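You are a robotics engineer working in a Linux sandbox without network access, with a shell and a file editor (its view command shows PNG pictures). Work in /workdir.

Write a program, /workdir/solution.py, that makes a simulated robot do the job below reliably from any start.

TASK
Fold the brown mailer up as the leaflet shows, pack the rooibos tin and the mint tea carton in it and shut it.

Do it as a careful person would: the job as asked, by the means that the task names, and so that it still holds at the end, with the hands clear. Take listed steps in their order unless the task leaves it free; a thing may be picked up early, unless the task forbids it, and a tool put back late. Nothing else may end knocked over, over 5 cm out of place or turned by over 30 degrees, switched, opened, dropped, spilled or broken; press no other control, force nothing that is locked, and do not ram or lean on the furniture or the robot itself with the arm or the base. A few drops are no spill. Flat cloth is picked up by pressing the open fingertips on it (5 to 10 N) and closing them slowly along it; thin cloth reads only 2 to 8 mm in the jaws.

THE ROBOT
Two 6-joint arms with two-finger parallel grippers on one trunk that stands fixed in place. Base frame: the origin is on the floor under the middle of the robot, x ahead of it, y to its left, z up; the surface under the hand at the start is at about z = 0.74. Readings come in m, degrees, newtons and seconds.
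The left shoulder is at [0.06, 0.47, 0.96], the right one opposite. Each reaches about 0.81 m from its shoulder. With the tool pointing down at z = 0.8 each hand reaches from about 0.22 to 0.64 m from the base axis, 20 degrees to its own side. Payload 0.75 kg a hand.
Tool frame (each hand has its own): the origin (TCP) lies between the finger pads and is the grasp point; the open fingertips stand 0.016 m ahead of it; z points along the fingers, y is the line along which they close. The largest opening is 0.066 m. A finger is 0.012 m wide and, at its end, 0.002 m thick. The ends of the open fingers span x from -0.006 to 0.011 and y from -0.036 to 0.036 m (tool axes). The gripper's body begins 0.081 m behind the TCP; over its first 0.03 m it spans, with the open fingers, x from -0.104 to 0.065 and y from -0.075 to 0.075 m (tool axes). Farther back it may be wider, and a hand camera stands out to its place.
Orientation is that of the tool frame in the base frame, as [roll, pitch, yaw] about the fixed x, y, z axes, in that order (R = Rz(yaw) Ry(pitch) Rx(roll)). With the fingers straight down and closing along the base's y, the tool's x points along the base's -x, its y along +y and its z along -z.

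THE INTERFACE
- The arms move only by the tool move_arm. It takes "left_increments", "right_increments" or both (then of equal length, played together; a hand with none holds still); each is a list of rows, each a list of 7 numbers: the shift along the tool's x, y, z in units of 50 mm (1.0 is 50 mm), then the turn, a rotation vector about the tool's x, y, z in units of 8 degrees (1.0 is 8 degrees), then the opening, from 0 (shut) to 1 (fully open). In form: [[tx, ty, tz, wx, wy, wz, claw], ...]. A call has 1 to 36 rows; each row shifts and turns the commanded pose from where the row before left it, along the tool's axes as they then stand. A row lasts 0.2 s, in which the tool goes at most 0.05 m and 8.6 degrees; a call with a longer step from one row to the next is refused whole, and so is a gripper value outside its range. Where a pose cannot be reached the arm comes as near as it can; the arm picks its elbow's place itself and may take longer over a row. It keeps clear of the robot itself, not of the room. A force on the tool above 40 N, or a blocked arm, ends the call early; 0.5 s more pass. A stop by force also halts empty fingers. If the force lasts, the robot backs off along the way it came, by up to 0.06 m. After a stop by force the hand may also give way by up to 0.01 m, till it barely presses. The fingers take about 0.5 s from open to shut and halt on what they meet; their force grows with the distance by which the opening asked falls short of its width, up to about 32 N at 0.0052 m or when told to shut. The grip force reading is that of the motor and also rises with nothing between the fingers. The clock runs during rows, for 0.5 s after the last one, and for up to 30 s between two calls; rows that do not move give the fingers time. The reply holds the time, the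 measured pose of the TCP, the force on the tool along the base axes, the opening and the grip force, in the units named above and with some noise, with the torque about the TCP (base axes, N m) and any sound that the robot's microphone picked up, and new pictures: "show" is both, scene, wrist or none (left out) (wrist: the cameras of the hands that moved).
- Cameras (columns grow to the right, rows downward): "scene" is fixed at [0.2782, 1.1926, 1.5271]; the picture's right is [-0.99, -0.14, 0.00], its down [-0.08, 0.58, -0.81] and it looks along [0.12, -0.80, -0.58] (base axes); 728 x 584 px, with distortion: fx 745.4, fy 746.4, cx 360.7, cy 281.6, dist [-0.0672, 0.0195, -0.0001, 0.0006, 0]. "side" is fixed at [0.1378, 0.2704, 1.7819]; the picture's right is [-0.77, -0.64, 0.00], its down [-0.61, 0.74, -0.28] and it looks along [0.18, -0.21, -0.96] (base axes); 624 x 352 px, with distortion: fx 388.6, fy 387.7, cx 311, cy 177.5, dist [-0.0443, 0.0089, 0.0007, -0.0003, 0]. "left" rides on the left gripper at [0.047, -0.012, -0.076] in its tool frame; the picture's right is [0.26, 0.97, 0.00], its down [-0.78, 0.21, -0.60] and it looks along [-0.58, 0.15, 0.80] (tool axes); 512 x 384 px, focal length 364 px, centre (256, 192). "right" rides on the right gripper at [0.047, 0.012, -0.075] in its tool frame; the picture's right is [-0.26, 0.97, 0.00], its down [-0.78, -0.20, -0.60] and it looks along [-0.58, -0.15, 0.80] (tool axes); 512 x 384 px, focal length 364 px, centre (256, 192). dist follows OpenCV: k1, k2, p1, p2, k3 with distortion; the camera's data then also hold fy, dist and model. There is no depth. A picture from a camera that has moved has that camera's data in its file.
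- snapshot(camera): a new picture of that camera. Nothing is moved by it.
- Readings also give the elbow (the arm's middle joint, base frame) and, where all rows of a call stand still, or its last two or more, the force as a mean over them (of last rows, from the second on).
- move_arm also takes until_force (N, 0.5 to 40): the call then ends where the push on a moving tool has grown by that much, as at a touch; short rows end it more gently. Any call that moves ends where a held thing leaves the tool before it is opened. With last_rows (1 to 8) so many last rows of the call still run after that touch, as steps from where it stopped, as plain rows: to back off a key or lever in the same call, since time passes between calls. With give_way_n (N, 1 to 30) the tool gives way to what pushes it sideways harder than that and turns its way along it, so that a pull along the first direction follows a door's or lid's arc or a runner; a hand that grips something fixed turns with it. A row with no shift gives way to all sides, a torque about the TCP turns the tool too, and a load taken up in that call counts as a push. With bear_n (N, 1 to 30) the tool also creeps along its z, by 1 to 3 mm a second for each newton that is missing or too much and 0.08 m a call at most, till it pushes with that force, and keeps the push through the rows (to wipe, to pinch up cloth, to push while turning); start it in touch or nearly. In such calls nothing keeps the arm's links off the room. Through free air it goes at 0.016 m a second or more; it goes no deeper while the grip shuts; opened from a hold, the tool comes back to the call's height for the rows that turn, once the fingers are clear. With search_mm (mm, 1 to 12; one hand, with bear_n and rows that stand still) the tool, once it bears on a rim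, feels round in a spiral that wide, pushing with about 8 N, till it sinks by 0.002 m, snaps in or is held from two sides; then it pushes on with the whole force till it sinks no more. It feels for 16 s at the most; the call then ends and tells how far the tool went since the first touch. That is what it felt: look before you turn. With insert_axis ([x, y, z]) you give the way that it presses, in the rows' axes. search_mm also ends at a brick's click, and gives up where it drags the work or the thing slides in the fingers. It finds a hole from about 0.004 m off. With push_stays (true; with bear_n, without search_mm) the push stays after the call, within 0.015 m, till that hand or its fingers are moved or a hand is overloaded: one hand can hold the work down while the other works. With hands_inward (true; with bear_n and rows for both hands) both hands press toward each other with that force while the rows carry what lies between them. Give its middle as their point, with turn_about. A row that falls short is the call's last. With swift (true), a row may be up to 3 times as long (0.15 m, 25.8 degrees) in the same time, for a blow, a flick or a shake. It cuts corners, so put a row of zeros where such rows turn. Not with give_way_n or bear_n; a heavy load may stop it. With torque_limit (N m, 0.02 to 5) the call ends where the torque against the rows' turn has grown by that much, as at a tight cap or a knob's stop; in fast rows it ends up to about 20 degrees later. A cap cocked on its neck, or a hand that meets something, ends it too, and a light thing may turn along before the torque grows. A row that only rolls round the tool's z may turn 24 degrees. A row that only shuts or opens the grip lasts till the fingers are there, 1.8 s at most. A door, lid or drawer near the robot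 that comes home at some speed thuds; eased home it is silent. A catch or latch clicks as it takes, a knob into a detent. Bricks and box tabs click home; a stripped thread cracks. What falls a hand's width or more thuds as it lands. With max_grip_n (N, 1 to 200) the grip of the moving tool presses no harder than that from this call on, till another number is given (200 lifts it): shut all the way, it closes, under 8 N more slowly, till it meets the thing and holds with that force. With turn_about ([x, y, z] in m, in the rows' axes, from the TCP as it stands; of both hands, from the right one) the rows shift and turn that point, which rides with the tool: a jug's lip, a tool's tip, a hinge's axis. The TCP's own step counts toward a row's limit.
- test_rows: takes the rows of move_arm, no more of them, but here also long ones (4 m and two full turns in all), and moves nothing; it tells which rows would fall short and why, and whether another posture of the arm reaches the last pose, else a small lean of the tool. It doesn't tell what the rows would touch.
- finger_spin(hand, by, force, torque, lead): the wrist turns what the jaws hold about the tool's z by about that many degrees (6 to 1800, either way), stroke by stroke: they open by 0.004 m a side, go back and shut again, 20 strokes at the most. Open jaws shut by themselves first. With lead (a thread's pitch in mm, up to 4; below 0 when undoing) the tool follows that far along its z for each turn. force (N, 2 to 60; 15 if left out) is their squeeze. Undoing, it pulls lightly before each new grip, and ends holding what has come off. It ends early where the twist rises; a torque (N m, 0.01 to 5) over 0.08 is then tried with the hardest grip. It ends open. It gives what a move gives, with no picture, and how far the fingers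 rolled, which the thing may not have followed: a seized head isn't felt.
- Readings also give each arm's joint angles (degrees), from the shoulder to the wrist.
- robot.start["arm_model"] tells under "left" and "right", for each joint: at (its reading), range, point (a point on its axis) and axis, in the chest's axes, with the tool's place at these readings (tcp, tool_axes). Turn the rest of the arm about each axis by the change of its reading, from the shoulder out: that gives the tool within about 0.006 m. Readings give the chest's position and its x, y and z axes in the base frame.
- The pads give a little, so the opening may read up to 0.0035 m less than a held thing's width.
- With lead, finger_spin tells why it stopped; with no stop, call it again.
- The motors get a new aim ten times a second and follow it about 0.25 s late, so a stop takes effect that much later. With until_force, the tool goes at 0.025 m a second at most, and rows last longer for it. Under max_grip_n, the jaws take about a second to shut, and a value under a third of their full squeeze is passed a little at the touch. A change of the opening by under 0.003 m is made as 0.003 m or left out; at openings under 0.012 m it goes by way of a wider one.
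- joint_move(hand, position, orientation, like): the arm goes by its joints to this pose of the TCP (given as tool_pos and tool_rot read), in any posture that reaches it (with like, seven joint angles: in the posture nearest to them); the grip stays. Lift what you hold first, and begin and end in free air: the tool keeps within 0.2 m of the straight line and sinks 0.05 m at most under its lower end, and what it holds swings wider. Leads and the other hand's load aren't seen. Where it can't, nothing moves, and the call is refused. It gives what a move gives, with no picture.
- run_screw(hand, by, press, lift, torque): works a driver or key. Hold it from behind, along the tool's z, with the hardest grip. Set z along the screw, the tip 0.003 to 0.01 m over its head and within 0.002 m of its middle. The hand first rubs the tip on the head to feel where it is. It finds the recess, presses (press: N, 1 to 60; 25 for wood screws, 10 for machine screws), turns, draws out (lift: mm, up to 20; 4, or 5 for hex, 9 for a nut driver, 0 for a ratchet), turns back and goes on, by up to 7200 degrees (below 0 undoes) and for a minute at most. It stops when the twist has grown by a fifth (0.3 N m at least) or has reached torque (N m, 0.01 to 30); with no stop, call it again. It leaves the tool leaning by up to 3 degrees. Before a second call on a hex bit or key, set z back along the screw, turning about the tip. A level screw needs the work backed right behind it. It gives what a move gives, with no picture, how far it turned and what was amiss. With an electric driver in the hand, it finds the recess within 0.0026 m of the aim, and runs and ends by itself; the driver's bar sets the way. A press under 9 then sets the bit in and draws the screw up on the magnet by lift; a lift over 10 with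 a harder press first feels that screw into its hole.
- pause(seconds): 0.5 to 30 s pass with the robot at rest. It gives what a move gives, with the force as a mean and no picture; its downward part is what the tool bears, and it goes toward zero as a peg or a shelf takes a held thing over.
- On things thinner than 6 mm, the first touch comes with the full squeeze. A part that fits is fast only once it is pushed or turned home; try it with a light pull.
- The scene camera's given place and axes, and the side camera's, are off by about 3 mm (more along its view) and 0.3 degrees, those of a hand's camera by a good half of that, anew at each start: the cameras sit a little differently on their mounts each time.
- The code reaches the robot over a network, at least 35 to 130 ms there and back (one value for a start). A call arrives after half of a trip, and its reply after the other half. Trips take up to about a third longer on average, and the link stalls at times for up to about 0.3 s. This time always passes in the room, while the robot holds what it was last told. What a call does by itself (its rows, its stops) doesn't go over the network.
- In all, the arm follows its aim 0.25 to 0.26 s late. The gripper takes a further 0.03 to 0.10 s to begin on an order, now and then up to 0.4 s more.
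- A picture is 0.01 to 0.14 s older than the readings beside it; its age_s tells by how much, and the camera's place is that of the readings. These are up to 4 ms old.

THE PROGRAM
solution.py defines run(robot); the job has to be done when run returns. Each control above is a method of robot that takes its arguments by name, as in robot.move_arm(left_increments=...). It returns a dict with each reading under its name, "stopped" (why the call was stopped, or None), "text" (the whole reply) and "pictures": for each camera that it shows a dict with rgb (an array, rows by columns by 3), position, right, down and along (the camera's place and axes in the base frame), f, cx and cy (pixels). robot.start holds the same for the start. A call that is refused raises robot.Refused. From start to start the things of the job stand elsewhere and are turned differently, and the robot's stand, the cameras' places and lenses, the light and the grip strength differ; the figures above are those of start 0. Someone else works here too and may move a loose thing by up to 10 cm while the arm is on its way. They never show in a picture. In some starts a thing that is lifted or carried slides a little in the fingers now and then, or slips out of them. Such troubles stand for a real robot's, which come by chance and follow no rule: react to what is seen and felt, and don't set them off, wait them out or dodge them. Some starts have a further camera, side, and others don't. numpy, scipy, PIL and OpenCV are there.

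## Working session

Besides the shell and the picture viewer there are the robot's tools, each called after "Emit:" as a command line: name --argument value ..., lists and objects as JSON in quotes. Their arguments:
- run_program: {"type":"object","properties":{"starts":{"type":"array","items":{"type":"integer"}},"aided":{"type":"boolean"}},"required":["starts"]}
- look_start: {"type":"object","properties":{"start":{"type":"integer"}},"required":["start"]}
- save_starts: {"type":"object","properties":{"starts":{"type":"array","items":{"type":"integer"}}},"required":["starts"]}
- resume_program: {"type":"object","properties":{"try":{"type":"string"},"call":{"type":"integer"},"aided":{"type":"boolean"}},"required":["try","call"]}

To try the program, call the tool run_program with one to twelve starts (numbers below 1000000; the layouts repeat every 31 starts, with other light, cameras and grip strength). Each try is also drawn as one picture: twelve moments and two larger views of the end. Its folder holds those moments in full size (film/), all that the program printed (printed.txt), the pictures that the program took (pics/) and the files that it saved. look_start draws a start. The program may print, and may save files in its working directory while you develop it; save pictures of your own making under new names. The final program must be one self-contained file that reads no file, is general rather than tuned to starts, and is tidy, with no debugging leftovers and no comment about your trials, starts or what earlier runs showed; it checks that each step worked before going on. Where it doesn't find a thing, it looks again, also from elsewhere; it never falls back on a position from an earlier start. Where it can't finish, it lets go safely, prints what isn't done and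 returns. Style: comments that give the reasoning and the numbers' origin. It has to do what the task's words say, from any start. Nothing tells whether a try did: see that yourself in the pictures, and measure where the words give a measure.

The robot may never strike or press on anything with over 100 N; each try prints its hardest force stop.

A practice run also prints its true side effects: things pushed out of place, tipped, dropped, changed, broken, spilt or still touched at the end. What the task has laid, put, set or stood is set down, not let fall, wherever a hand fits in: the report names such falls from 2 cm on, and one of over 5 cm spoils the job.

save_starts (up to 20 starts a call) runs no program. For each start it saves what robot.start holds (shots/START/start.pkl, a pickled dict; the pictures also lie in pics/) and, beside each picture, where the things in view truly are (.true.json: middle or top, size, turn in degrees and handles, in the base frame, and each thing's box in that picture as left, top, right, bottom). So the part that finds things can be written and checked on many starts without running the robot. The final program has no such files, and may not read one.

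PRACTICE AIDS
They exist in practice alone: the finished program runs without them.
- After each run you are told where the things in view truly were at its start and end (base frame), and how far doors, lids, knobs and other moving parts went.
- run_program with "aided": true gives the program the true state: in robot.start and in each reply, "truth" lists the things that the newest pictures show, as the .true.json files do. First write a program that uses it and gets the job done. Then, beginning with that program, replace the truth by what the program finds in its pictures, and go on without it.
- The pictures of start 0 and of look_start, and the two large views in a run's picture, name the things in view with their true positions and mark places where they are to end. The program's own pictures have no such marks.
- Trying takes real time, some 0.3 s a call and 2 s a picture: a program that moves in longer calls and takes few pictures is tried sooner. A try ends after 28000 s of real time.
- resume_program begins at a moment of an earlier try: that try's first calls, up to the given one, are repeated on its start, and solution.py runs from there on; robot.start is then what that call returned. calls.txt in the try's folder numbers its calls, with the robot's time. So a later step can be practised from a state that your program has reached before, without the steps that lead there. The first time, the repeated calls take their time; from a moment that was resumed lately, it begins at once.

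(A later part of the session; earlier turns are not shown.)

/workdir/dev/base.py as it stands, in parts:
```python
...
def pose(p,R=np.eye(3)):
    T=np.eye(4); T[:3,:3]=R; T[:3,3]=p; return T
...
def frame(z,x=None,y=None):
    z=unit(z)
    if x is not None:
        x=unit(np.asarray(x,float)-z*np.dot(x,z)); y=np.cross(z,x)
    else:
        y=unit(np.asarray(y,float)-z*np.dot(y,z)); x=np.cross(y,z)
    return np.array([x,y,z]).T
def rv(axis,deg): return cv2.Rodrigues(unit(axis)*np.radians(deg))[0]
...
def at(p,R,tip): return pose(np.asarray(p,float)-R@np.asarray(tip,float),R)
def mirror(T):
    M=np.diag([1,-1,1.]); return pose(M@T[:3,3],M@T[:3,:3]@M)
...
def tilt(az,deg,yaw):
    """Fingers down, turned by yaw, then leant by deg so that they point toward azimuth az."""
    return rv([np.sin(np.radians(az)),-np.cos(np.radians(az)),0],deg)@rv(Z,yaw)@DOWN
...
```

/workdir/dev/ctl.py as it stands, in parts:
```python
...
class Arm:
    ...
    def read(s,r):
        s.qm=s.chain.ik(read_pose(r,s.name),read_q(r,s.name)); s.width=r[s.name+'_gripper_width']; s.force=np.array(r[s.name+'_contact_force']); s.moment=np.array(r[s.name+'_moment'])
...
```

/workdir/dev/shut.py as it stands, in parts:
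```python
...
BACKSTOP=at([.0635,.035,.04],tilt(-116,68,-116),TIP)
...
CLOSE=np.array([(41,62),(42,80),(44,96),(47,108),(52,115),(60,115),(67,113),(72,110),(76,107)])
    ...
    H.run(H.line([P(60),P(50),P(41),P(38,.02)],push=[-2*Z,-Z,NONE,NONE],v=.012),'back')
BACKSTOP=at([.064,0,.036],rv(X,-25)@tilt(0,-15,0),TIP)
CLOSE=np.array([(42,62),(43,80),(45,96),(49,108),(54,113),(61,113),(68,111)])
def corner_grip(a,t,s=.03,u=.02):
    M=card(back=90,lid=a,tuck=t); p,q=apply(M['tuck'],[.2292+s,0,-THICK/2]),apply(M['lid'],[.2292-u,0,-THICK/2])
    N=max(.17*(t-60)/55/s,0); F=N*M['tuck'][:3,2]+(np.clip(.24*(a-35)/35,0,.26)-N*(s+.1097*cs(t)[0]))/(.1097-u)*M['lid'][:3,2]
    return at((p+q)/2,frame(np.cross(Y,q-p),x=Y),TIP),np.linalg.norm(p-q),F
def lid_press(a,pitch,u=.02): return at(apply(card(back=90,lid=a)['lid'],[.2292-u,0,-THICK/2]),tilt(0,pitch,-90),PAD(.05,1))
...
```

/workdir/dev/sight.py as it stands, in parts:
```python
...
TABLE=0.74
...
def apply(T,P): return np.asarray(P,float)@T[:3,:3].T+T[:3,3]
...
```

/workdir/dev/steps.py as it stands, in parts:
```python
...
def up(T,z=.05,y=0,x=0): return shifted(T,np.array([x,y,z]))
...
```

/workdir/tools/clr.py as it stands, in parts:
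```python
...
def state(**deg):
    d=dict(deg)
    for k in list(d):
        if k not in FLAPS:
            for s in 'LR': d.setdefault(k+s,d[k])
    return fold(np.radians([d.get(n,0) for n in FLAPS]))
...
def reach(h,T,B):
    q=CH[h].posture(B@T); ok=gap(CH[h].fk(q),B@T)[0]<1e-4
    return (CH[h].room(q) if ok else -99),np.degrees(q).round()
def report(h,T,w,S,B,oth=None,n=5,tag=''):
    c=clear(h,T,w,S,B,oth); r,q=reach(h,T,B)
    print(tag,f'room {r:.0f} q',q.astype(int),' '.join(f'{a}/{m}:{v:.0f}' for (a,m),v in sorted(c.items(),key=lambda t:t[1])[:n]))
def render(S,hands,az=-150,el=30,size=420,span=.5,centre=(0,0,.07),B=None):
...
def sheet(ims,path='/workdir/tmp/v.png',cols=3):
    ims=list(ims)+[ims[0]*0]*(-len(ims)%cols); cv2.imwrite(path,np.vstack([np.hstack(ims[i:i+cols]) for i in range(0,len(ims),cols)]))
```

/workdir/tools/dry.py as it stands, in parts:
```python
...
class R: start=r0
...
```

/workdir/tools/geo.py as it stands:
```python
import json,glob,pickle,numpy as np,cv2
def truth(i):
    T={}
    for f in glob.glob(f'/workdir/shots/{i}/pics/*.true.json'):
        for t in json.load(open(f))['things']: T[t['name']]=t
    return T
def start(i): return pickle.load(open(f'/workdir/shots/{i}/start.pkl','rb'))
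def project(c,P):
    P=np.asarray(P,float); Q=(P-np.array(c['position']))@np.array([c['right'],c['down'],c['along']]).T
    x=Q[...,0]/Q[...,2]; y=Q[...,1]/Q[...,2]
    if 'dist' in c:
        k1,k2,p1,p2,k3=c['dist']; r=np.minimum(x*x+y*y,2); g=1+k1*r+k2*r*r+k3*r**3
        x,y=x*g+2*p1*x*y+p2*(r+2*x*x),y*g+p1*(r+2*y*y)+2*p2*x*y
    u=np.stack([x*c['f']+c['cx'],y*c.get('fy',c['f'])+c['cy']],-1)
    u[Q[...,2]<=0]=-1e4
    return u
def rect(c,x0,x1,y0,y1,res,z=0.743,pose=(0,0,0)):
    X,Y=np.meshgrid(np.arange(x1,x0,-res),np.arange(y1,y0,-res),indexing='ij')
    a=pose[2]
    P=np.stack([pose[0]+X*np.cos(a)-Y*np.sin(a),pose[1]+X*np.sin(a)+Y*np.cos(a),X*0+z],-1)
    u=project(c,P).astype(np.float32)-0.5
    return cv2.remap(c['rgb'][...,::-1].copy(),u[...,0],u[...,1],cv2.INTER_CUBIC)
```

```bash
cd /workdir && cat dev/sight.py; cat dev/e25.py dev/e30.py dev/e31.py dev/e32.py; cat tools/dry.py tools/mk.py tools/o.sh tools/pics.py
```

```text
from scipy.ndimage import map_coordinates
TABLE=0.74
FLAPS=[n for n in PANELS if n!='base']
def sign(h): return 1 if h=='left' else -1
def nudge(T,x): return T@pose(x[:3],cv2.Rodrigues(np.asarray(x[3:6],float))[0])
def apply(T,P): return np.asarray(P,float)@T[:3,:3].T+T[:3,3]
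def inv(T): return pose(-T[:3,:3].T@T[:3,3],T[:3,:3].T)
MOUNT={h:pose([.0471,-.0124*sign(h),-.0752],frame([-.5768,.1528*sign(h),.8025],x=[.256*sign(h),.9667,0])) for h in SIDES}
def lens(pic,Q):
    """Pixels (array indices) of points given in the camera's own frame."""
    z=np.maximum(Q[...,2],1e-3); x=Q[...,0]/z; y=Q[...,1]/z
    if 'dist' in pic:
        k1,k2,p1,p2,k3=pic['dist']; r=np.minimum(x*x+y*y,2); g=1+k1*r+k2*r*r+k3*r**3
        x,y=x*g+2*p1*x*y+p2*(r+2*x*x),y*g+p1*(r+2*y*y)+2*p2*x*y
    return np.stack([x*pic['f']+pic['cx']-.5,y*pic.get('fy',pic['f'])+pic['cy']-.5],-1)
def sample(img,u): return map_coordinates(img,[u[...,1],u[...,0]],order=1,cval=np.nan)
def fold(angles):
    """Pose of every panel (flat card coordinates in m, z = 0 mid-card) in the box frame."""
    T={'base':pose([0,0,THICK/2],np.eye(3))}
    for n,a in zip(FLAPS,angles):
        parent,p,ax,_=PANELS[n]; p=np.array([*p,0])/1e3; R=cv2.Rodrigues(np.array([*ax,0.])*a)[0]
        T[n]=T[parent]@pose(p-R@p,R)
    return T
def chain_of(n): return [] if n=='base' else [n]+chain_of(PANELS[n][0])
OUTLINE={n:np.c_[np.array(v[3],float)/1e3,np.zeros(len(v[3]))] for n,v in PANELS.items()}
def _edges():
    rows=[]
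    inside=lambda n,q:cv2.pointPolygonTest(np.float32(PANELS[n][3]),(float(q[0]),float(q[1])),False)>=0
    for k,n in enumerate(PANELS):
        for hole,poly in [(False,PANELS[n][3])]+([(True,s) for s in SLOTS] if n=='base' else []):
            p=np.array(poly,float); turn=np.sign(cv2.contourArea(np.float32(p),True))*(-1 if hole else 1)
            for a,c in zip(p,np.roll(p,-1,0)):
                L=np.linalg.norm(c-a)
                if L<3.5: continue
                t=(c-a)/L; out=np.array([t[1],-t[0]])*turn; m=max(1,int(L/4))
                for u in (np.arange(m)+.5)/m:
                    q=a+u*(c-a); nb=[o for o in PANELS if o!=n and inside(o,q+.7*out)]
                    crease=-1 if not nb else FLAPS.index(n if PANELS[n][0]==nb[0] else nb[0]) if (PANELS[n][0]==nb[0] or PANELS[nb[0]][0]==n) else -2
                    if crease>-2: rows.append((k,crease,*q/1e3,0,*t,0,*out,0))
    return np.array(rows)
EDGES=_edges()
MOVES=np.array([[f in chain_of(n) for f in FLAPS] for n in PANELS])
def _halfplanes(n):
    p=cv2.convexHull(np.float32(PANELS[n][3]))[:,0].astype(float)/1e3; t=np.roll(p,-1,0)-p; N=np.c_[t[:,1],-t[:,0]]/np.linalg.norm(t,axis=1)[:,None]
    return N,(N*p).sum(1)
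SIDES_OF={n:_halfplanes(n) for n in PANELS}
def first_hit(T,eye,P,skip=None,margin=0.):
    """For rays from eye through P: the nearest panel's index (-1: none) and how far along (1 = at P)."""
    best=np.full(len(P),np.inf); which=np.full(len(P),-1)
    for k,n in enumerate(PANELS):
        I=inv(T[n]); e=apply(I,eye); d=apply(I,P)-e; N,c=SIDES_OF[n]
        t=(np.sign(e[2])*THICK/2-e[2])/np.where(abs(d[:,2])<1e-9,1e-9,d[:,2])
        ok=(t>0)&(t<best)&(((e[:2]+t[:,None]*d[:,:2])@N.T-c).max(1)<margin)
        if skip is not None: ok&=skip!=k
        best[ok]=t[ok]; which[ok]=k
    return which,best
FINGER=np.array([[(-1.7,33,16.4),(7.8,33,16.4)],[(-1.7,33,16.4),(-18.2,37.5,-30)],[(7.8,36.3,16.4),(17.4,55.6,-30)]])/1e3
class View:
    """One picture, with the joint angles it was taken at and its colours made ready."""
    def __init__(s,name,pic,q=None,width=None):
        s.name,s.pic,s.q,s.width=name,pic,q,width
        L=np.log(cv2.GaussianBlur(pic['rgb'].astype(np.float32),(0,0),0.7)+4)
        s.light=L[...,1]; s.red=L[...,0]-L[...,1]; s.blue=L[...,2]-L[...,1]
        s.soft=cv2.GaussianBlur(np.dstack([s.red,s.blue]),(0,0),1.0)
    def balance(s,table):
        """Labels: +1 card, -1 table, 0 anything else."""
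        r,b=s.soft[...,0]-table[0],s.soft[...,1]-table[1]
        s.card=(r>.19)&(r<.6)&(b<-.08)&(b>-.6)&(s.light>np.log(30))
        s.green=(abs(r)<.085)&(abs(b)<.07)&(s.light>np.log(40))
        s.label=s.card.astype(np.float32)-s.green
    def table_tint(s):
        m=(s.soft[...,0]<-.02)&(s.soft[...,0]>-.32)&(s.soft[...,0]+s.soft[...,1]<-.18)&(s.soft[...,0]+s.soft[...,1]>-.4)&(s.light>np.log(70))
        return np.median(s.soft[m],0) if m.mean()>.03 else None
class World:
    CAM={'left':slice(6,12),'right':slice(18,24),'scene':slice(24,30),'side':slice(30,36)}
    OFF={'left':slice(0,6),'right':slice(12,18)}
    BOX=slice(36,39); HINGE=slice(39,55); N=55
    def __init__(s,chains):
        s.chain=chains; s.x=np.zeros(s.N); s.tint={}
        arm=list(np.radians([1.5,1.5,1.5,3,3,3]))+[.0012,.0012,.002]+[.003]*3; fixed=[.003,.003,.006]+[.006]*3
        s.P=np.diag(np.array(arm*2+fixed*2+[.1,.1,.5]+[1e-4]*16)**2)
    def box(s,x=None):
        x=(s.x if x is None else x)[s.BOX]; return pose([x[0],x[1],TABLE],rv([0,0,1],np.degrees(x[2])))
    def panels(s,x=None):
        x=s.x if x is None else x; B=s.box(x); return {n:B@T for n,T in fold(x[s.HINGE]).items()}
    def angle(s,n): return np.degrees(s.x[s.HINGE][FLAPS.index(n)])
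    def reset(s,i,sigma,value=None):
        if value is not None: s.x[i]=value
        s.P[i,:]=0; s.P[:,i]=0; s.P[i,i]=sigma**2
    def expect(s,sigma=10,**deg):
        for n,a in deg.items(): s.reset(39+FLAPS.index(n),np.radians(sigma),None if a is None else np.radians(a))
    def loosen(s,m=.005,deg=2):
        i=np.arange(36,39); s.P[i,i]+=np.array([m,m,np.radians(deg)])**2
    def view(s,name,pic,q=None,width=None):
        v=View(name,pic,q,width)
        if name not in s.tint:
            t=v.table_tint()
            if t is not None: s.tint[name]=t
        v.balance(s.tint.get(name,(-.14,-.12))); return v
    def camera(s,v,x=None):
        x=s.x if x is None else x
        if v.name in SIDES: T=s.chain[v.name].fk(v.q+x[s.OFF[v.name]])@MOUNT[v.name]
        else: T=pose(v.pic['position'],frame(v.pic['along'],x=v.pic['right']))
        return nudge(T,x[s.CAM[v.name]])
    def hand_mask(s,v,scale=1,grow=8):
        """Where the camera's own fingers are in its picture."""
        H,W=v.light.shape; m=np.zeros((H//scale,W//scale),np.uint8)
        if v.name in SIDES:
            I=inv(nudge(MOUNT[v.name],s.x[s.CAM[v.name]])); p=np.vstack([FINGER.reshape(-1,3),[[.023,.038,-.055],[-.027,.04,-.055],[.023,.066,-.055]]])
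            for k in (1,-1):
                u=lens(v.pic,apply(I,(p-[0,.033-v.width/2,0])*[1,k,1])); u=cv2.convexHull(np.int32(u/scale))
                cv2.fillPoly(m,[u],1); cv2.polylines(m,[u],True,1,max(1,2*grow//scale))
        return m>0
    def silhouette(s,v,x,scale):
        H,W=v.light.shape; m=np.zeros((H//scale,W//scale),np.uint8); I=inv(s.camera(v,x))
        for n,T in s.panels(x).items():
            Q=apply(I@T,OUTLINE[n])
            if Q[:,2].max()>.02:
                Q[:,2]=np.maximum(Q[:,2],.02); cv2.fillPoly(m,[np.int32(((lens(v.pic,Q)+.5)/scale-.5)*8)],1,8,3)
        return m
    def coarse(s,views,rounds=8,n=100,scale=4):
        """Cross-entropy search within the present uncertainty for the best cover of the card-coloured pixels."""
        labels=[cv2.resize(v.label,None,fx=1/scale,fy=1/scale,interpolation=cv2.INTER_AREA)*~s.hand_mask(v,scale) for v in views]
        L=np.linalg.cholesky(s.P+1e-14*np.eye(s.N)); rng=np.random.default_rng(0)
        J=np.vstack([s.jacobian(v,s.x,*s.edges(v,s.x,False)[:4]) for v in views])@L
        _,sv,V=np.linalg.svd(J/np.sqrt(max(len(J),1)),full_matrices=False); V=V[sv>1.5]
        if not len(V): return s.x.copy()
        A=L@V.T; score=lambda y:sum((s.silhouette(v,s.x+A@y,scale)*l).sum() for v,l in zip(views,labels))-8*y@y
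        mean=np.zeros(len(V)); C=np.eye(len(V))*1.5; best=(score(mean),mean)
        for _ in range(rounds):
            Y=rng.multivariate_normal(mean,C,n); f=np.array([score(y) for y in Y]); top=Y[np.argsort(-f)[:n//8]]
            if f.max()>best[0]: best=(f.max(),top[0])
            C=.35*C+.65*(top-top.mean(0)).T@(top-top.mean(0))/len(top)+.3*np.outer(top.mean(0)-mean,top.mean(0)-mean); mean=top.mean(0)
        return s.x+A@(mean if score(mean)>best[0] else best[1])
    def edges(s,v,x,hide=True):
        """The card's edges that the view should show: points, panel, pixel and outward normal in the picture."""
        C=s.camera(v,x); I=inv(C); T=s.panels(x); eye=C[:3,3]; M=np.array(list(T.values()))
        k=EDGES[:,0].astype(int); crease=EDGES[:,1].astype(int); R=M[k,:3,:3]
        P,t,o=(np.einsum('nij,nj->ni',R,EDGES[:,i:i+3]) for i in (2,5,8)); P+=M[k,:3,3]
        ray=eye-P; ray/=np.linalg.norm(ray,axis=1)[:,None]; facing=(R[:,:,2]*ray).sum(1); P+=R[:,:,2]*(np.sign(facing)*THICK/2)[:,None]
        Q=apply(I,P); u=lens(v.pic,Q); H,W=v.light.shape
        ok=(Q[:,2]>.03)&(u>4).all(1)&(u<[W-5,H-5]).all(1)&(abs(facing)>.17)&((crease<0)|(abs(x[s.HINGE][crease])>.6))
        ok[ok]&=~s.hand_mask(v)[u[ok,1].astype(int),u[ok,0].astype(int)]
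        if hide: ok[ok]&=first_hit(T,eye,P[ok],k[ok],.0005)[1]>1-.0015/Q[ok,2]
        P,k,u,t,o=P[ok],k[ok],u[ok],t[ok],o[ok]
        dt=lens(v.pic,apply(I,P+t*1e-4))-u; n=np.c_[dt[:,1],-dt[:,0]]/(np.linalg.norm(dt,axis=1)[:,None]+1e-12)
        n*=np.sign(((lens(v.pic,apply(I,P+o*1e-4))-u)*n).sum(1))[:,None]
        return P,k,u,n,crease[ok]
    def jacobian(s,v,x,P,k,u,n):
        """How far each edge point moves along its normal (pixels) for a change of each unknown."""
        C=s.camera(v,x); Q=apply(inv(C),P); J=np.zeros((len(P),s.N))
        g=np.stack([((lens(v.pic,Q+e*1e-6)-u)*n).sum(1)/1e-6 for e in np.eye(3)],1)@C[:3,:3].T
        turn=lambda axis,point:(np.cross(axis,P-point)*g).sum(1)
        J[:,s.CAM[v.name]]=-np.c_[g@C[:3,:3],np.stack([turn(a,C[:3,3]) for a in C[:3,:3].T],1)]
        if v.name in SIDES:
            _,A,O=s.chain[v.name].fk(v.q+x[s.OFF[v.name]],True); J[:,s.OFF[v.name]]=-np.stack([turn(a,o) for a,o in zip(A[3:].T,O)],1)
        J[:,s.BOX]=np.c_[g[:,:2],turn([0,0,1],s.box(x)[:3,3])]; T=s.panels(x)
        for i,f in enumerate(FLAPS):
            _,p,ax,_=PANELS[f]; J[:,39+i]=turn(T[f][:3,:3]@[*ax,0],apply(T[f],[p[0]/1e3,p[1]/1e3,0]))*MOVES[k,i]
        return J
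    def search(s,v,u,n,reach):
        """Offset along each normal to the place where an even card face ends, and whether one was found."""
        d=np.arange(-reach-4,reach+2.1,.5); q=u[:,None]+d[None,:,None]*n[:,None]; t=np.c_[n[:,1],-n[:,0]][:,None]
        line=lambda img:(sample(img,q-1.5*t)+sample(img,q)+sample(img,q+1.5*t))/3
        L,R,card=line(v.light),line(v.red),line(v.card.astype(np.float32)); i=np.arange(8,len(d)-4); d=d[i]
        g=(abs(L[:,i-2]-L[:,i+2])+2*np.maximum(R[:,i-2]-R[:,i+2],0))*card[:,i-6]*np.exp(-(abs(L[:,i-8]-L[:,i-4])/.12)**2)
        step=np.nan_to_num(np.hypot(L[:,i-1]-L[:,i+1],R[:,i-1]-R[:,i+1])); g=np.nan_to_num(g)
        peak=np.zeros_like(g,bool); peak[:,1:-1]=(step[:,1:-1]>=step[:,:-2])&(step[:,1:-1]>step[:,2:])
        j=(np.minimum(g,.4)*peak*np.exp(-.5*(d/reach)**2)).argmax(1); r=np.arange(len(j)); ok=peak[r,j]&(g[r,j]>.09); j=np.clip(j,1,len(d)-2)
        a,b,c=step[r,j-1],step[r,j],step[r,j+1]
        return d[j]+.25*np.clip((a-c)/(a-2*b+c-1e-9),-2,2),ok
    def update(s,views,x=None,reaches=(12,7,4,3)):
        """Iterated Kalman update from the edges. Each picture gets its own small pose error, so none is trusted too far."""
        x=(s.x if x is None else x).copy(); m=len(views); N=s.N+6*m; z=np.r_[x,np.zeros(6*m)]; z0=np.r_[s.x,np.zeros(6*m)]
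        I0=np.zeros((N,N)); I0[:s.N,:s.N]=np.linalg.inv(s.P); I0[s.N:,s.N:]=np.diag(np.tile([.0004]*3+[.0012]*3,m)**-2.)
        for reach in reaches:
            Js,es,info=[],[],[]
            for i,v in enumerate(views):
                P,k,u,n,_=s.edges(v,z[:s.N]); J=np.zeros((len(P),N)); J[:,:s.N]=s.jacobian(v,z[:s.N],P,k,u,n); J[:,s.N+6*i:s.N+6*i+6]=J[:,s.CAM[v.name]]
                own=J[:,s.N:]@z[s.N:]; e,ok=s.search(v,u+n*own[:,None],n,reach); Js.append(J[ok]); es.append(e[ok]); info.append((k,ok))
            J,e=np.vstack(Js),np.concatenate(es); dz=np.zeros(N); tol=reach/3.5
            for _ in range(10):
                w=1/(1+((e-J@dz)/tol)**2)**2/max(tol,1.2)**2; A=I0+J.T@(J*w[:,None]); dz=np.linalg.solve(A,J.T@(w*e)-I0@(z-z0))
            z+=dz
        good=abs(e-J@dz)<1.3; k=np.concatenate([k for k,_ in info]); hit=np.concatenate([k[ok] for k,ok in info])[good]
        s.seen={n:((hit==i).sum(),(k==i).sum()) for i,n in enumerate(PANELS)}
        return z[:s.N],np.linalg.inv(A)[:s.N,:s.N],len(hit),len(k)
    def look(s,views,wide=False):
        fits=[s.update(views)]
        if wide or fits[0][2]<.7*fits[0][3]: fits.append(s.update(views,s.coarse(views)))
        x,P,good,total=max(fits,key=lambda f:f[2])
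        if good>=max(20,.4*total): s.x,s.P=x,P
        return good,total
    def mount_from_fingers(s,v):
        """The open fingers' edges are fixed to the tool, so they show how the camera sits on it."""
        S=np.concatenate([FINGER+[0,v.width/2-.033,0],(FINGER+[0,v.width/2-.033,0])*[1,-1,1]]); i=s.CAM[v.name]; grey=np.exp(v.light)
        P=(S[:,None,0]+np.linspace(.15,.8,8)[None,:,None]*(S[:,None,1]-S[:,None,0])).reshape(-1,3); t=np.repeat(S[:,1]-S[:,0],8,0)
        mid=np.repeat([[.001,.041,-.005],[.001,-.041,-.005]],24,0)
        pix=lambda m,P:lens(v.pic,apply(inv(nudge(MOUNT[v.name],m)),P))
        m=s.x[i].copy()
        for reach in (14,5):
            u=pix(m,P); dt=pix(m,P+t*1e-3)-u; n=np.c_[dt[:,1],-dt[:,0]]/np.linalg.norm(dt,axis=1)[:,None]; n*=np.sign(((u-pix(m,mid))*n).sum(1))[:,None]
            d=np.arange(-reach,reach,.25); q=u[:,None]+d[None,:,None]*n[:,None]
            g=np.nan_to_num(sample(grey,q+.7*n[:,None])-sample(grey,q-.7*n[:,None]))*(sample(grey,q-3*n[:,None])<90); ok=g.max(1)>8; e=d[g.argmax(1)][ok]
            J=np.zeros((ok.sum(),s.N)); J[:,i]=np.stack([((pix(m+1e-6*a,P)-u)*n).sum(1)/1e-6 for a in np.eye(6)],1)[ok]
            e=e+J[:,i]@(m-s.x[i]); w=np.ones(len(e))
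            for _ in range(6):
                C=np.linalg.inv(np.linalg.inv(s.P)+J.T@(J*w[:,None])/2**2); dx=C@(J.T@(w*e))/2**2; w=1/(1+((e-J@dx)/1.5)**2)**2
            m=s.x[i]+dx[i]
        s.x,s.P=s.x+dx,C
    def plan_view(s,v,z,res):
        X,Y=np.meshgrid(np.arange(-.15,.95,res),np.arange(-.75,.75,res),indexing='ij'); Q=apply(inv(s.camera(v)),np.stack([X,Y,X*0+z],-1))
        u=lens(v.pic,Q).astype(np.float32); u[Q[...,2]<.03]=-9
        return cv2.remap(v.label*~s.hand_mask(v),u[...,0],u[...,1],cv2.INTER_LINEAR)
    def find_blank(s,views,res=.005):
        """Search the whole table for the flat blank; returns the share of its area that fits."""
        L=sum(s.plan_view(v,TABLE+THICK,res) for v in views).clip(-1,1).astype(np.float32); best=(-1,)
        for yaw in np.arange(-75,76,3):
            m=np.zeros((131,131),np.uint8)
            for p in OUTLINE.values(): cv2.fillPoly(m,[np.int32((p@rv([0,0,1],yaw).T/res+65)[:,1::-1]*8)],1,8,3)
            t=2.*m-cv2.dilate(m,np.ones((13,13),np.uint8)); _,f,_,(j,i)=cv2.minMaxLoc(cv2.matchTemplate(L,np.float32(t),cv2.TM_CCORR))
            best=max(best,(f/abs(t).sum(),-.15+(i+65)*res,-.75+(j+65)*res,np.radians(yaw)))
        for i,a,sg in zip(range(36,39),best[1:],(.015,.015,.06)): s.reset(i,sg,a)
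        return best[0]
def job(b):
    L,R=Hand(b,'left'),Hand(b,'right')
    front_wall2(L,R); all_ears(L,R); side(R,L)
    watch(b,L,R,outerR=90,topR=90,innerR=90,fearR=90,bearR=90,front=None,back=None)
    come(R,ROLL_HOLD,0); press(R,ROLL_HOLD,22); side(L,R)
    watch(b,L,R,outerL=90,topL=90,innerL=90,fearL=90,bearL=90,front=None,back=None)
def job(b):
    L,R=Hand(b,'left'),Hand(b,'right'); b.W.expect(.5,topR=90,topL=90,innerL=90,innerR=90,outerL=90,outerR=90,front=90,back=90,fearL=90,fearR=90,bearL=90,bearR=90)
    T=at([-.005,0,.003],tilt(0,8,180),TIP); R.run(R.line([up(T,.1,0,-.03),up(T,.06,0,-.01),up(T,.03)],after=R.swing(up(T,.11,.15,-.06))),'come'); drag(R,T,pose([.39,0,TABLE]),15)
    off_goods(R); see(b,lid=0)
    take(L,flat(.378,.31,-57),.05); pack(L,.05); off_goods(L)
    take(R,flat(.396,-.294,-148),.046); pack(R,.046); see(b,.003)
    onto_goods(R); crease_tuck(L); see(b,.002,tuck=62,lid=None); fold_wing(L)
    L.run(L.swing(WATCH,.066),'watch'); off_goods(R); see(b,.003,wingL=98,tuck=None,lid=None)
def job(b):
    L,R=Hand(b,'left'),Hand(b,'right')
    shut_lid(L,R); see(b,lid=90,tuck=90)
def job(b):
    L,R=Hand(b,'left'),Hand(b,'right'); P=lambda a,gap=0:tuck_push(a,61,.008,gap,180)
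    b.run(left=L.line(P(18,.012)),right=R.swing(at([0,.165,.085],tilt(-90,25,-90),TIP)),tag='over',show='both')
    for a,f in ((28,2),(35,3),(40,4),(45,5),(50,7),(55,9)):
        b.run(left=L.stay(3,after=L.line(P(a),push=-f*Z,v=.006)),right=R.stay(1),tag=f'a{a}',show='both')
# dry run of solution.py against a perfect fake robot: catches reach / clearance / syntax errors. usage: dry.py try call
import sys,pickle,glob,numpy as np,os
os.chdir('/workdir/tmp'); G={}; exec(open('/workdir/solution.py').read(),G)
L=pickle.load(open(glob.glob(f'/workdir/runs/{sys.argv[1]}*')[0]+'/log.pkl','rb')); r0=[l for l in L if l.get('n')==int(sys.argv[2])][-1]['r']
Bot=G['Bot']
def run(s,left=None,right=None,tag='',**kw):
    plans={h:list(p) for h,p in (('left',left),('right',right)) if p}; n=max(map(len,plans.values())); s.check(plans,n,tag)
    for h,p in plans.items():
        a=s.arm[h]; Q=np.degrees([x[0] for x in p]); jump=np.abs(np.diff(np.vstack([np.degrees(a.q),Q]),axis=0)).max(); a.poses(p); a.qm=a.q.copy(); a.width=max(a.grip*.066,.002)
        S=s.W.panels(); best=(9,'')
        for q,g,_ in p:
            P=G['apply'](a.chain.fk(q+a.off),G['hand_points'](g*.066,G['sign'](h)))
            for n,M in S.items():
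                u=G['apply'](G['inv'](M),P); N,c=G['SIDES_OF'][n]; d=np.hypot(np.maximum((u[:,:2]@N.T-c).max(1),0),u[:,2]); best=min(best,(d.min(),n+('*' if d.argmin()<128 else '')))
        print(tag,h[0],len(p),'q',*Q[-1].round().astype(int),'|q5| %.0f jump %.0f'%(np.abs(Q[:,4]).min(),jump),best[1],round(best[0]*1e3))
    return s.r
Bot.run=run; Bot.look=lambda s,*a,**k:None; Bot.note=lambda s:None; Bot.settle=lambda s,*a,**k:None
class R: start=r0
G['job'](Bot(R))
# usage: mk.py script[,script..] [try call]  -> solution.py (dev build, optional embedded state for resume)
import sys,pickle,glob
import numpy as np
src=''.join(open(f'/workdir/dev/{f}.py').read()+'\n' for f in ('base','kin','card','sight','ctl','devrun'))
st=None; arm=None
if len(sys.argv)>2:
    R=glob.glob(f'/workdir/runs/{sys.argv[2]}*')[0]
    L=pickle.load(open(R+'/log.pkl','rb')); st=[l for l in L if l.get('n')==int(sys.argv[3])][-1]['state']
    arm=pickle.load(open(f"/workdir/shots/{int(R.split('start')[1].split('_')[0])%31}/start.pkl",'rb'))['arm_model']
open('/workdir/solution.py','w').write(src+f'STATE={st!r}\nARM={arm!r}\n'+''.join(open(f'/workdir/dev/{f}.py').read()+'\n' for f in sys.argv[1].split(',')))
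R=$(sh /workdir/tools/last.sh); echo $R; awk '{i=index($0,"| T "); if(i>0){h=substr($0,1,i); n=split(substr($0,i+4),a," "); o=""; p=a[1]" "a[2]" "a[3]; if(p!=pp)o=" T "p; pp=p; for(k=4;k<=n;k++){split(a[k],kv,"="); d=kv[2]-L[kv[1]]; if(d>1.5||d<-1.5||kv[2]==""){o=o" "a[k]; L[kv[1]]=kv[2]}} print h o} else print}' $R/out.txt | cut -c1-${2:-200} | tail -n ${1:-80}
# usage: pics.py n:cam[,n:cam...] [cols] [zoom]  -> tmp/v.png from the latest run's log (cam l,r,s; s is cropped round the box)
import sys,pickle,glob,cv2,numpy as np
R=sorted(glob.glob('/workdir/runs/*/log.pkl'),key=lambda p:__import__('os').path.getmtime(p))[-1] if len(sys.argv)<5 else glob.glob(f'/workdir/runs/{sys.argv[4]}*/log.pkl')[0]
L={l['n']:l for l in pickle.load(open(R,'rb'))}; ims=[]; cols=int(sys.argv[2]) if len(sys.argv)>2 else 3; z=float(sys.argv[3]) if len(sys.argv)>3 else .8
for it in sys.argv[1].split(','):
    n,c=it.split(':'); l=L[int(n)]; p=l['r']['pictures'][dict(l='left',r='right',s='scene',d='side')[c]]; im=p['rgb'][...,::-1]
    if c in 'sd':
        x=pickle.loads(l['state'])['w']['x']; d=np.array([x[36]+.02,x[37],.8])-p['position']; u=np.array([d@p['right'],d@p['down']])/(d@p['along'])*p['f']+[p['cx'],p['cy']]
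        im=cv2.getRectSubPix(np.ascontiguousarray(im),(256,192),(float(u[0]),float(u[1])))
    im=cv2.resize((255*(im/255.)**.75).astype(np.uint8),(int(512*z),int(384*z)),interpolation=cv2.INTER_CUBIC); cv2.putText(im,f"{it} {l['tag']}",(4,14),0,.5,(0,255,255),1); ims.append(im)
ims+=[ims[0]*0]*(-len(ims)%cols); cv2.imwrite('/workdir/tmp/v.png',np.vstack([np.hstack(ims[i:i+cols]) for i in range(0,len(ims),cols)]))
```

```bash
cd /workdir && cat tools/env.py tools/clr.py; cat tmp/c8.py
```

```text
import sys; sys.path.insert(0,'/workdir/tools')
STATE=None
for f in ('base','kin','card','sight','ctl','devrun'): exec(open(f'/workdir/dev/{f}.py').read())
from geo import project,rect,truth,start; from mont import mont; from plot import plot
import glob
def load(run): return pickle.load(open(glob.glob(f'/workdir/runs/{run}*')[0]+'/log.pkl','rb'))
def views_of(W,r,names=None):
    return [W.view(n,p,*((W.chain[n].ik(read_pose(r,n),read_q(r,n)),r[n+'_gripper_width']) if n in SIDES else ())) for n,p in r['pictures'].items() if names is None or n in names]
def overlay(W,v,zoom=1.5,x=None,gamma=.8):
    im=cv2.resize((255*(v.pic['rgb'][...,::-1]/255.)**gamma).astype(np.uint8),None,fx=zoom,fy=zoom,interpolation=cv2.INTER_CUBIC)
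    P,k,u,n,c=W.edges(v,W.x if x is None else x); e,ok=W.search(v,u,n,3)
    for p,g in zip(u,ok&(abs(e)<1.3)): cv2.circle(im,tuple(np.int32(((p+.5)*zoom-.5)*8)),8,(0,255,0) if g else (0,0,255),-1,cv2.LINE_AA,3)
    return im
def world_at(l,st):
    W=World({h:Chain(start(st%31)['arm_model'][h]) for h in SIDES}); W.__dict__.update(pickle.loads(l['state'])['w']); return W
def true_state(r,prev=None):
    """box pose (x,y,yaw rad) fitted to all pivots and middles, and hinge angles"""
    from scipy.optimize import least_squares
    A=dict(prev or {}); A.update(true_angles(r)); t={x['name']:x for x in r['truth']}; S=fold(np.radians([A.get(f,0) for f in FLAPS])); P=[];Q=[]
    for x in r['truth']:
        n=TRUE.get(x['name'][13:])
        if n and 'pivot' in x and PANELS[n][0]=='base': P.append([PANELS[n][1][0]/1e3,PANELS[n][1][1]/1e3]); Q.append(x['pivot'][:2])
        if n and n.startswith('inner') : P.append(apply(S[n],[0,.199*(1 if n[-1]=='L' else -1),0])[:2]); Q.append(x['centre'][:2])
    m=t.get('brown mailer')
    if m is None: return None,A
    P.append([0,0]); Q.append(m['centre'][:2]); P,Q=np.array(P),np.array(Q)
    f=lambda x:np.r_[(P@rv(Z,np.degrees(x[2]))[:2,:2].T+x[:2]-Q).ravel(),.06*(x[2]-np.radians(m['yaw']+90))]
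    return least_squares(f,[*m['centre'][:2],np.radians(m['yaw']+90)]).x,A
# exec after env.py: clearance of a hand (box frame poses) against card, table, stand, other hand; simple renderer
from scipy.spatial import ConvexHull
def _bx(x,y,z): return np.array([(a,b,c) for a in x for b in y for c in z],float)
def hand_parts(w):
    w=w*500; P={}
    for n,k in (('f+',1),('f-',-1)):
        P[n]=np.vstack([_bx((-1.7,7.8),(w,w+3.3),(16.4,)),_bx((-18.2,17.4),(w+4.5,w+22.6),(-30,)),_bx((-26,24),(w+5,w+32),(-55,-70))])*[1,k,1]
    P['rail']=_bx((-35,27),(-77,77),(-112,-70)); P['motor']=_bx((-35,25),(-25,25),(-215,-112)); P['dummy']=_bx((-112,-35),(-22,22),(-150,-93)); P['cam']=_bx((27,63),(-32,32),(-97,-72))
    return {n:p/1e3 for n,p in P.items()}
_HC={}
def hand_geo(w):
    k=round(w*1e3)
    if k not in _HC:
        G={}
        for n,p in hand_parts(k/1e3).items():
            H=ConvexHull(p); E={tuple(sorted((s[i],s[i-1]))) for s in H.simplices for i in range(3)}
            pts=np.vstack([np.linspace(p[a],p[b],int(np.linalg.norm(p[a]-p[b])/(.003 if n[0]=='f' else .008))+2) for a,b in E])
            G[n]=(p,np.unique(H.equations.round(6),axis=0),pts,H)
        _HC[k]=G
    return _HC[k]
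_PP={n:np.vstack([np.linspace(a,b,int(np.linalg.norm(a-b)/.002)+2) for a,b in zip(p,np.roll(p,-1,0))]) for n,p in OUTLINE.items()}
def state(**deg):
    d=dict(deg)
    for k in list(d):
        if k not in FLAPS:
            for s in 'LR': d.setdefault(k+s,d[k])
    return fold(np.radians([d.get(n,0) for n in FLAPS]))
CH={h:Chain(start(23)['arm_model'][h]) for h in SIDES}
def clear(h,T,w,S,B,oth=None):
    """dict (part,thing)->mm"""
    G=hand_geo(w); out={}; I=inv(T)
    for n,(p,eq,pts,_) in G.items():
        Q=apply(T,pts); out[n,'table']=Q[:,2].min(); A=apply(B,Q)
        out[n,'stand']=np.maximum(A[:,0]-.178,np.maximum(A[:,2]-.833,.783-A[:,2])).min()
        for m,M in S.items():
            q=apply(inv(M),Q); N,c=SIDES_OF[m]; d1=np.hypot(np.maximum((q[:,:2]@N.T-c).max(1),0),np.maximum(abs(q[:,2])-THICK/2,0)).min()
            e=apply(I@M,_PP[m]); d2=(e@eq[:,:3].T+eq[:,3]).max(1).min()-THICK/2
            ins=(q[:,:2]@N.T-c).max(1)<0
            if d1<.002 and ins.any() and q[ins,2].min()<0<q[ins,2].max(): d1=-min(-q[ins,2].min(),q[ins,2].max())-THICK/2
            out[n,m]=min(d1,d2) if d2<.002 else d1
        if oth is not None:
            J=inv(oth[0]); q=apply(J,Q); out[n,'other']=min((q@e2[:,:3].T+e2[:,3]).max(1).min() for _,e2,_,_ in hand_geo(oth[1]).values())
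    return {k:v*1e3 for k,v in out.items()}
def reach(h,T,B):
    q=CH[h].posture(B@T); ok=gap(CH[h].fk(q),B@T)[0]<1e-4
    return (CH[h].room(q) if ok else -99),np.degrees(q).round()
def report(h,T,w,S,B,oth=None,n=5,tag=''):
    c=clear(h,T,w,S,B,oth); r,q=reach(h,T,B)
    print(tag,f'room {r:.0f} q',q.astype(int),' '.join(f'{a}/{m}:{v:.0f}' for (a,m),v in sorted(c.items(),key=lambda t:t[1])[:n]))
def render(S,hands,az=-150,el=30,size=420,span=.5,centre=(0,0,.07),B=None):
    f=-np.array([np.cos(np.radians(el))*np.cos(np.radians(az)),np.cos(np.radians(el))*np.sin(np.radians(az)),np.sin(np.radians(el))]); r=unit(np.cross(f,Z)); d=np.cross(f,r)
    im=np.full((size,size,3),(150,180,150),np.uint8); zb=np.full((size,size),9.); yy,xx=np.mgrid[:size,:size]
    def poly(P,col,edge=True):
        Q=(P-centre)@np.array([r,d,f]).T; u=Q[:,:2]/span*size+size/2; n=np.cross(Q[1]-Q[0],Q[-1]-Q[0]) if len(P)==3 else np.linalg.svd(Q-Q.mean(0))[2][2]; n=unit(n)
        if abs(n[2])<1e-3: return
        m=np.zeros((size,size),np.uint8); cv2.fillPoly(m,[np.int32(u*8)],1,8,3)
        if edge: cv2.polylines(m,[np.int32(u*8)],True,2,1,8,3)
        z=Q[0,2]-(n[0]*((xx-size/2)*span/size-Q[0,0])+n[1]*((yy-size/2)*span/size-Q[0,1]))/n[2]; z=z.clip(Q[:,2].min(),Q[:,2].max()); k=(m>0)&(z<zb+1e-4)
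        im[k]=np.array(col)*(.45+.55*abs(n@unit([.4,-.5,-.75]))); im[k&(m==2)]=(20,30,50); zb[k]=z[k]
    for n,M in S.items(): poly(apply(M,OUTLINE[n]),(110,170,230))
    if B is not None: poly(apply(inv(B),np.array([(.178,-.5,.833),(.178,.5,.833),(0,.5,.833),(0,-.5,.833)])),(90,90,90))
    for (T,w),col in zip(hands,((230,140,120),(120,140,240),(120,240,140))):
        for p,_,_,H in hand_geo(w).values():
            for s in H.simplices: poly(apply(T,p[s]),col,False)
    return im
def sheet(ims,path='/workdir/tmp/v.png',cols=3):
    ims=list(ims)+[ims[0]*0]*(-len(ims)%cols); cv2.imwrite(path,np.vstack([np.hstack(ims[i:i+cols]) for i in range(0,len(ims),cols)]))
exec(open('/workdir/tools/env.py').read()); exec(open('/workdir/tools/clr.py').read()); exec(open('/workdir/dev/steps.py').read()); exec(open('/workdir/dev/shut.py').read())
B=pose([.39,0,TABLE]); tray=dict(front=90,back=90,fear=90,bear=90,outer=90,top=90,inner=90,wing=98); K=mirror(BACKSTOP)
report('right',K,.066,state(**tray,lid=42,tuck=62),B,tag='back')
for a,t in CLOSE[[0,3,6]]:
    T,w,F=corner_grip(a,t); report('left',T,w,state(**tray,lid=a,tuck=t),B,(K,.066),tag=f'{a} {w:.3f} {F.round(1)}')
for a,p,t in ((71,35,100),(90,8,90)): report('left',lid_press(a,p),.05,state(**tray,lid=a,tuck=t),B,(K,.066),tag=f'{a}')
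```

```bash
cd /workdir && cat > tmp/c9.py <<'E'
exec(open('/workdir/tools/env.py').read()); exec(open('/workdir/tools/clr.py').read()); exec(open('/workdir/dev/steps.py').read()); exec(open('/workdir/dev/shut.py').read())
tray=dict(front=90,back=90,fear=90,bear=90,outer=90,top=90,inner=90,wing=98)
def cg(a,t,y,lean,s=.03,u=.02):
    T,w,F=corner_grip(a,t,s,u); p=apply(T,TIP); R=T[:3,:3]@rv(Y,0); R=rv(T[:3,1],lean)@R
    return at(p+Y*y,R,TIP),w,F
for bx in (.393,.36):
  B=pose([bx,0,TABLE]); print('box',bx)
  for y,lean in ((0,0),(.015,15),(.015,-15),(.015,25),(.015,-25)):
    T,w,F=cg(42,62,y,lean); print(y,lean,T[:3,2].round(2),reach('left',T,B),reach('left',up(T,.03),B)[0])
  T0,w0,_=cg(42,62,0,0)
  for side,back,yaw in ((25,15,0),(35,15,0),(45,15,0),(45,20,0),(55,20,0),(60,20,0),(35,10,0),(45,10,0)):
    K=mirror(at([.064,0,.045],rv(X,-side)@tilt(0,-back,yaw),TIP))
    report('right',K,.066,state(**tray,lid=42,tuck=62),B,(T0,w0),tag=f'{side} {back}',n=3)
E
python3 tmp/c9.py
```

```text
box 0.393
0 0 [-0.18  0.   -0.98] (np.float64(10.86635470712488), array([ 54.,  59.,  26.,   8., 101., -35.])) -99
0.015 15 [-0.17  0.26 -0.95] (-99, array([ 56.,  79., -11.,  -0., 131., -35.])) -99
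0.015 -15 [-0.17 -0.26 -0.95] (np.float64(29.93332024543462), array([ 49.,  40.,  63.,  18.,  73., -44.])) 31.321262896548227
0.015 25 [-0.16  0.42 -0.89] (-99, array([ 58.,  81., -11.,  -6., 137., -37.])) -99
0.015 -25 [-0.16 -0.42 -0.89] (np.float64(35.08901129950374), array([ 47.,  35.,  75.,  28.,  61., -53.])) 37.006175109674714
25 15 room 3 q [40 67 33 29 78 31] f+/back:1 f-/back:1 f+/lid:2
35 15 room 9 q [38 61 48 40 68 18] f+/lid:1 f+/back:1 f-/back:1
45 15 room 11 q [35 59 56 53 63  4] cam/lid:1 f-/back:1 cam/wingR:2
45 20 room 6 q [35 64 47 52 71  7] f-/back:2 f+/lid:4 f+/back:5
55 20 room 6 q [33 64 53 63 69 -6] f-/back:2 cam/lid:6 f+/lid:7
60 20 room 5 q [ 32  65  55  69  69 -12] cam/outerR:0 cam/topR:2 f-/back:2
35 10 room 14 q [39 56 56 40 59 17] f-/back:-2 f-/lid:-2 cam/lid:0
45 10 room 15 q [36 55 64 54 55  1] f-/outerR:-8 cam/lid:-7 cam/wingR:-7
box 0.36
0 0 [-0.18  0.   -0.98] (np.float64(19.813512438956604), array([ 56.,  50.,  43.,   9.,  92., -34.])) 19.93063798928762
0.015 15 [-0.17  0.26 -0.95] (-99, array([ 59.,  78.,  -9.,   1., 130., -32.])) -99
0.015 -15 [-0.17 -0.26 -0.95] (np.float64(34.49077191475166), array([ 52.,  36.,  71.,  19.,  68., -43.])) 36.15123839293445
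0.015 25 [-0.16  0.42 -0.89] (-99, array([ 61.,  80., -11.,  -5., 138., -34.])) -99
0.015 -25 [-0.16 -0.42 -0.89] (np.float64(39.241338343780484), array([ 50.,  31.,  82.,  28.,  57., -52.])) 41.36141527901237
25 15 room 12 q [42 58 51 31 69 28] f+/back:1 f-/back:1 f+/lid:2
35 15 room 15 q [40 55 61 42 61 15] f+/lid:1 f+/back:1 f-/back:1
45 15 room 16 q [37 54 68 56 58 -1] cam/lid:1 f-/back:1 cam/wingR:2
45 20 room 12 q [37 58 61 54 65  2] f-/back:2 f+/lid:4 f+/back:5
55 20 room 12 q [ 35  58  66  66  65 -12] f-/back:2 cam/lid:6 f+/lid:7
60 20 room 11 q [ 34  59  67  72  66 -18] cam/outerR:0 cam/topR:2 f-/back:2
35 10 room 19 q [41 51 68 42 54 14] f-/back:-2 f-/lid:-2 cam/lid:0
45 10 room 20 q [38 50 74 58 50 -3] f-/outerR:-8 cam/lid:-7 cam/wingR:-7
```

```bash
cd /workdir && python3 - <<'E'
s=open('dev/shut.py').read()
s=s.replace("BACKSTOP=at([.064,0,.036],rv(X,-25)@tilt(0,-15,0),TIP)","BACKSTOP=at([.064,-.008,.038],rv(X,-36)@tilt(0,-16,0),TIP)")
s=s.replace("return at((p+q)/2,frame(np.cross(Y,q-p),x=Y),TIP),np.linalg.norm(p-q),F","R=frame(np.cross(Y,q-p),x=Y)\n    return at((p+q)/2+.008*Y,R@rv(Y,-np.interp(a+t,[104,150],[15,5])),TIP),np.linalg.norm(p-q),F")
open('dev/shut.py','w').write(s)
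E
cat > tmp/c8.py <<'E'
exec(open('/workdir/tools/env.py').read()); exec(open('/workdir/tools/clr.py').read()); exec(open('/workdir/dev/steps.py').read()); exec(open('/workdir/dev/shut.py').read())
B=pose([.393,0,TABLE]); tray=dict(front=90,back=90,fear=90,bear=90,outer=90,top=90,inner=90,wing=98); K=mirror(BACKSTOP)
report('right',K,.066,state(**tray,lid=42,tuck=62),B,tag='back'); ims=[]
for a,t in CLOSE[[0,2,4,6]]:
    T,w,F=corner_grip(a,t); report('left',T,w,state(**tray,lid=a,tuck=t),B,(K,.066),tag=f'{a} {w:.3f} {F.round(1)} {T[:3,2].round(2)}'); ims.append(render(state(**tray,lid=a,tuck=t),[(T,w),(K,.066)],az=90,el=5,size=330,span=.4,centre=(0,0,.13),B=B))
for a,p,t in ((71,35,100),(90,8,90)): report('left',lid_press(a,p),.05,state(**tray,lid=a,tuck=t),B,(K,.066),tag=f'{a}'); ims.append(render(state(**tray,lid=a,tuck=t),[(lid_press(a,p),.05),(K,.066)],az=90,el=5,size=330,span=.4,centre=(0,0,.13),B=B))
sheet(ims)
E
python3 tmp/c8.py; python3 tools/mk.py steps,shut,e31 070 216 && python3 tools/dry.py 070 216
```

```text
back room 6 q [38 64 44 41 69 18] f+/back:1 f-/back:1 f+/lid:2 cam/lid:4 f-/lid:5
42 0.045 [-0.2  0.  -0.4] [-0.17 -0.26 -0.95] room 29 q [ 50  41  61  18  73 -44] f+/lid:0 f-/tuck:0 f+/tuck:17 rail/other:18 f+/other:24
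45 0.036 [ 2.9  0.  -2.3] [ 0.25 -0.12 -0.96] room 34 q [ 60  36  73 -11  58 -26] f+/lid:0 f-/tuck:0 f+/tuck:11 f-/lid:25 f+/other:27
54 0.031 [ 4.  0. -3.] [ 0.59 -0.09 -0.81] room 35 q [ 68  35  85 -43  49   2] f+/lid:0 f-/tuck:0 f+/tuck:8 f-/lid:23 f-/front:36
68 0.032 [ 4.1  0.  -2.9] [ 0.75 -0.09 -0.66] room 32 q [ 73  38  91 -65  50  25] f+/lid:0 f-/tuck:0 f+/tuck:8 f-/front:10 f-/lid:24
71 room 29 q [ 71  41  80 -41  55   4] f+/lid:0 f-/front:11 f+/tuck:13 f-/tuck:15 f-/lid:37
90 room 25 q [ 63  45  67  -8  64 -24] f+/lid:0 f+/tuck:19 f+/front:22 f-/front:25 rail/other:26
turn l 19 q 49 39 58 19 79 -43 |q5| 76 jump 5 tuck 0
turn r 2 q 22 14 117 36 45 -89 |q5| 45 jump 0 lid* 105
    est front=90 back=90 lid=42 tuck=61 fearL=90 bearL=90 wingL=99 outerL=90 topL=90 innerL=90 fearR=90 bearR=90 wingR=98 outerR=90 topR=89 innerR=89
stations l 6 q 49 41 62 19 74 -45 |q5| 74 jump 1 lid 0
stations r 29 q 37 63 45 44 68 20 |q5| 46 jump 7 lid 0
close[43. 80.] l 5 q 54 37 69 6 64 -39 |q5| 64 jump 4 lid 0
close[43. 80.] r 4 q 37 63 45 44 68 20 |q5| 68 jump 0 lid 0
    [ 0. -0.  0.]
close[45. 96.] l 5 q 60 35 74 -10 58 -28 |q5| 58 jump 4 lid 0
close[45. 96.] r 4 q 37 63 45 44 68 20 |q5| 68 jump 0 lid 0
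    [ 0. -0.  0.]
close[ 49. 108.] l 5 q 65 34 81 -28 52 -12 |q5| 52 jump 5 tuck 0
close[ 49. 108.] r 4 q 37 63 45 44 68 20 |q5| 68 jump 0 lid 0
    [ 0. -0.  0.]
close[ 54. 113.] l 5 q 68 34 86 -42 49 1 |q5| 49 jump 4 tuck 0
close[ 54. 113.] r 4 q 37 63 45 44 68 20 |q5| 68 jump 0 lid 0
    [ 0. -0. -0.]
close[ 61. 113.] l 5 q 71 36 89 -55 49 14 |q5| 49 jump 3 tuck 0
close[ 61. 113.] r 4 q 37 63 45 44 68 20 |q5| 68 jump 0 lid 0
    [ 0. -0.  0.]
close[ 68. 111.] l 5 q 73 38 91 -64 50 24 |q5| 49 jump 3 tuck 0
close[ 68. 111.] r 4 q 37 63 45 44 68 20 |q5| 68 jump 0 lid 0
    [-0. -0.  0.]
release l 6 q 66 40 74 -21 59 -15 |q5| 51 jump 8 tuck 0
release r 1 q 37 63 45 44 68 20 |q5| 68 jump 0 lid 0
press l 5 q 62 45 68 -7 64 -26 |q5| 62 jump 6 tuck 0
home l 16 q 62 45 68 -7 64 -26 |q5| 64 jump 0 lid 1
off l 17 q 22 14 117 35 44 -93 |q5| 44 jump 8 lid 0
off r 23 q 22 14 117 36 45 -89 |q5| 45 jump 7 back 5
    est front=90 back=90 lid=90 tuck=90 fearL=90 bearL=90 wingL=99 outerL=90 topL=90 innerL=90 fearR=90 bearR=90 wingR=98 outerR=90 topR=89 innerR=89
```

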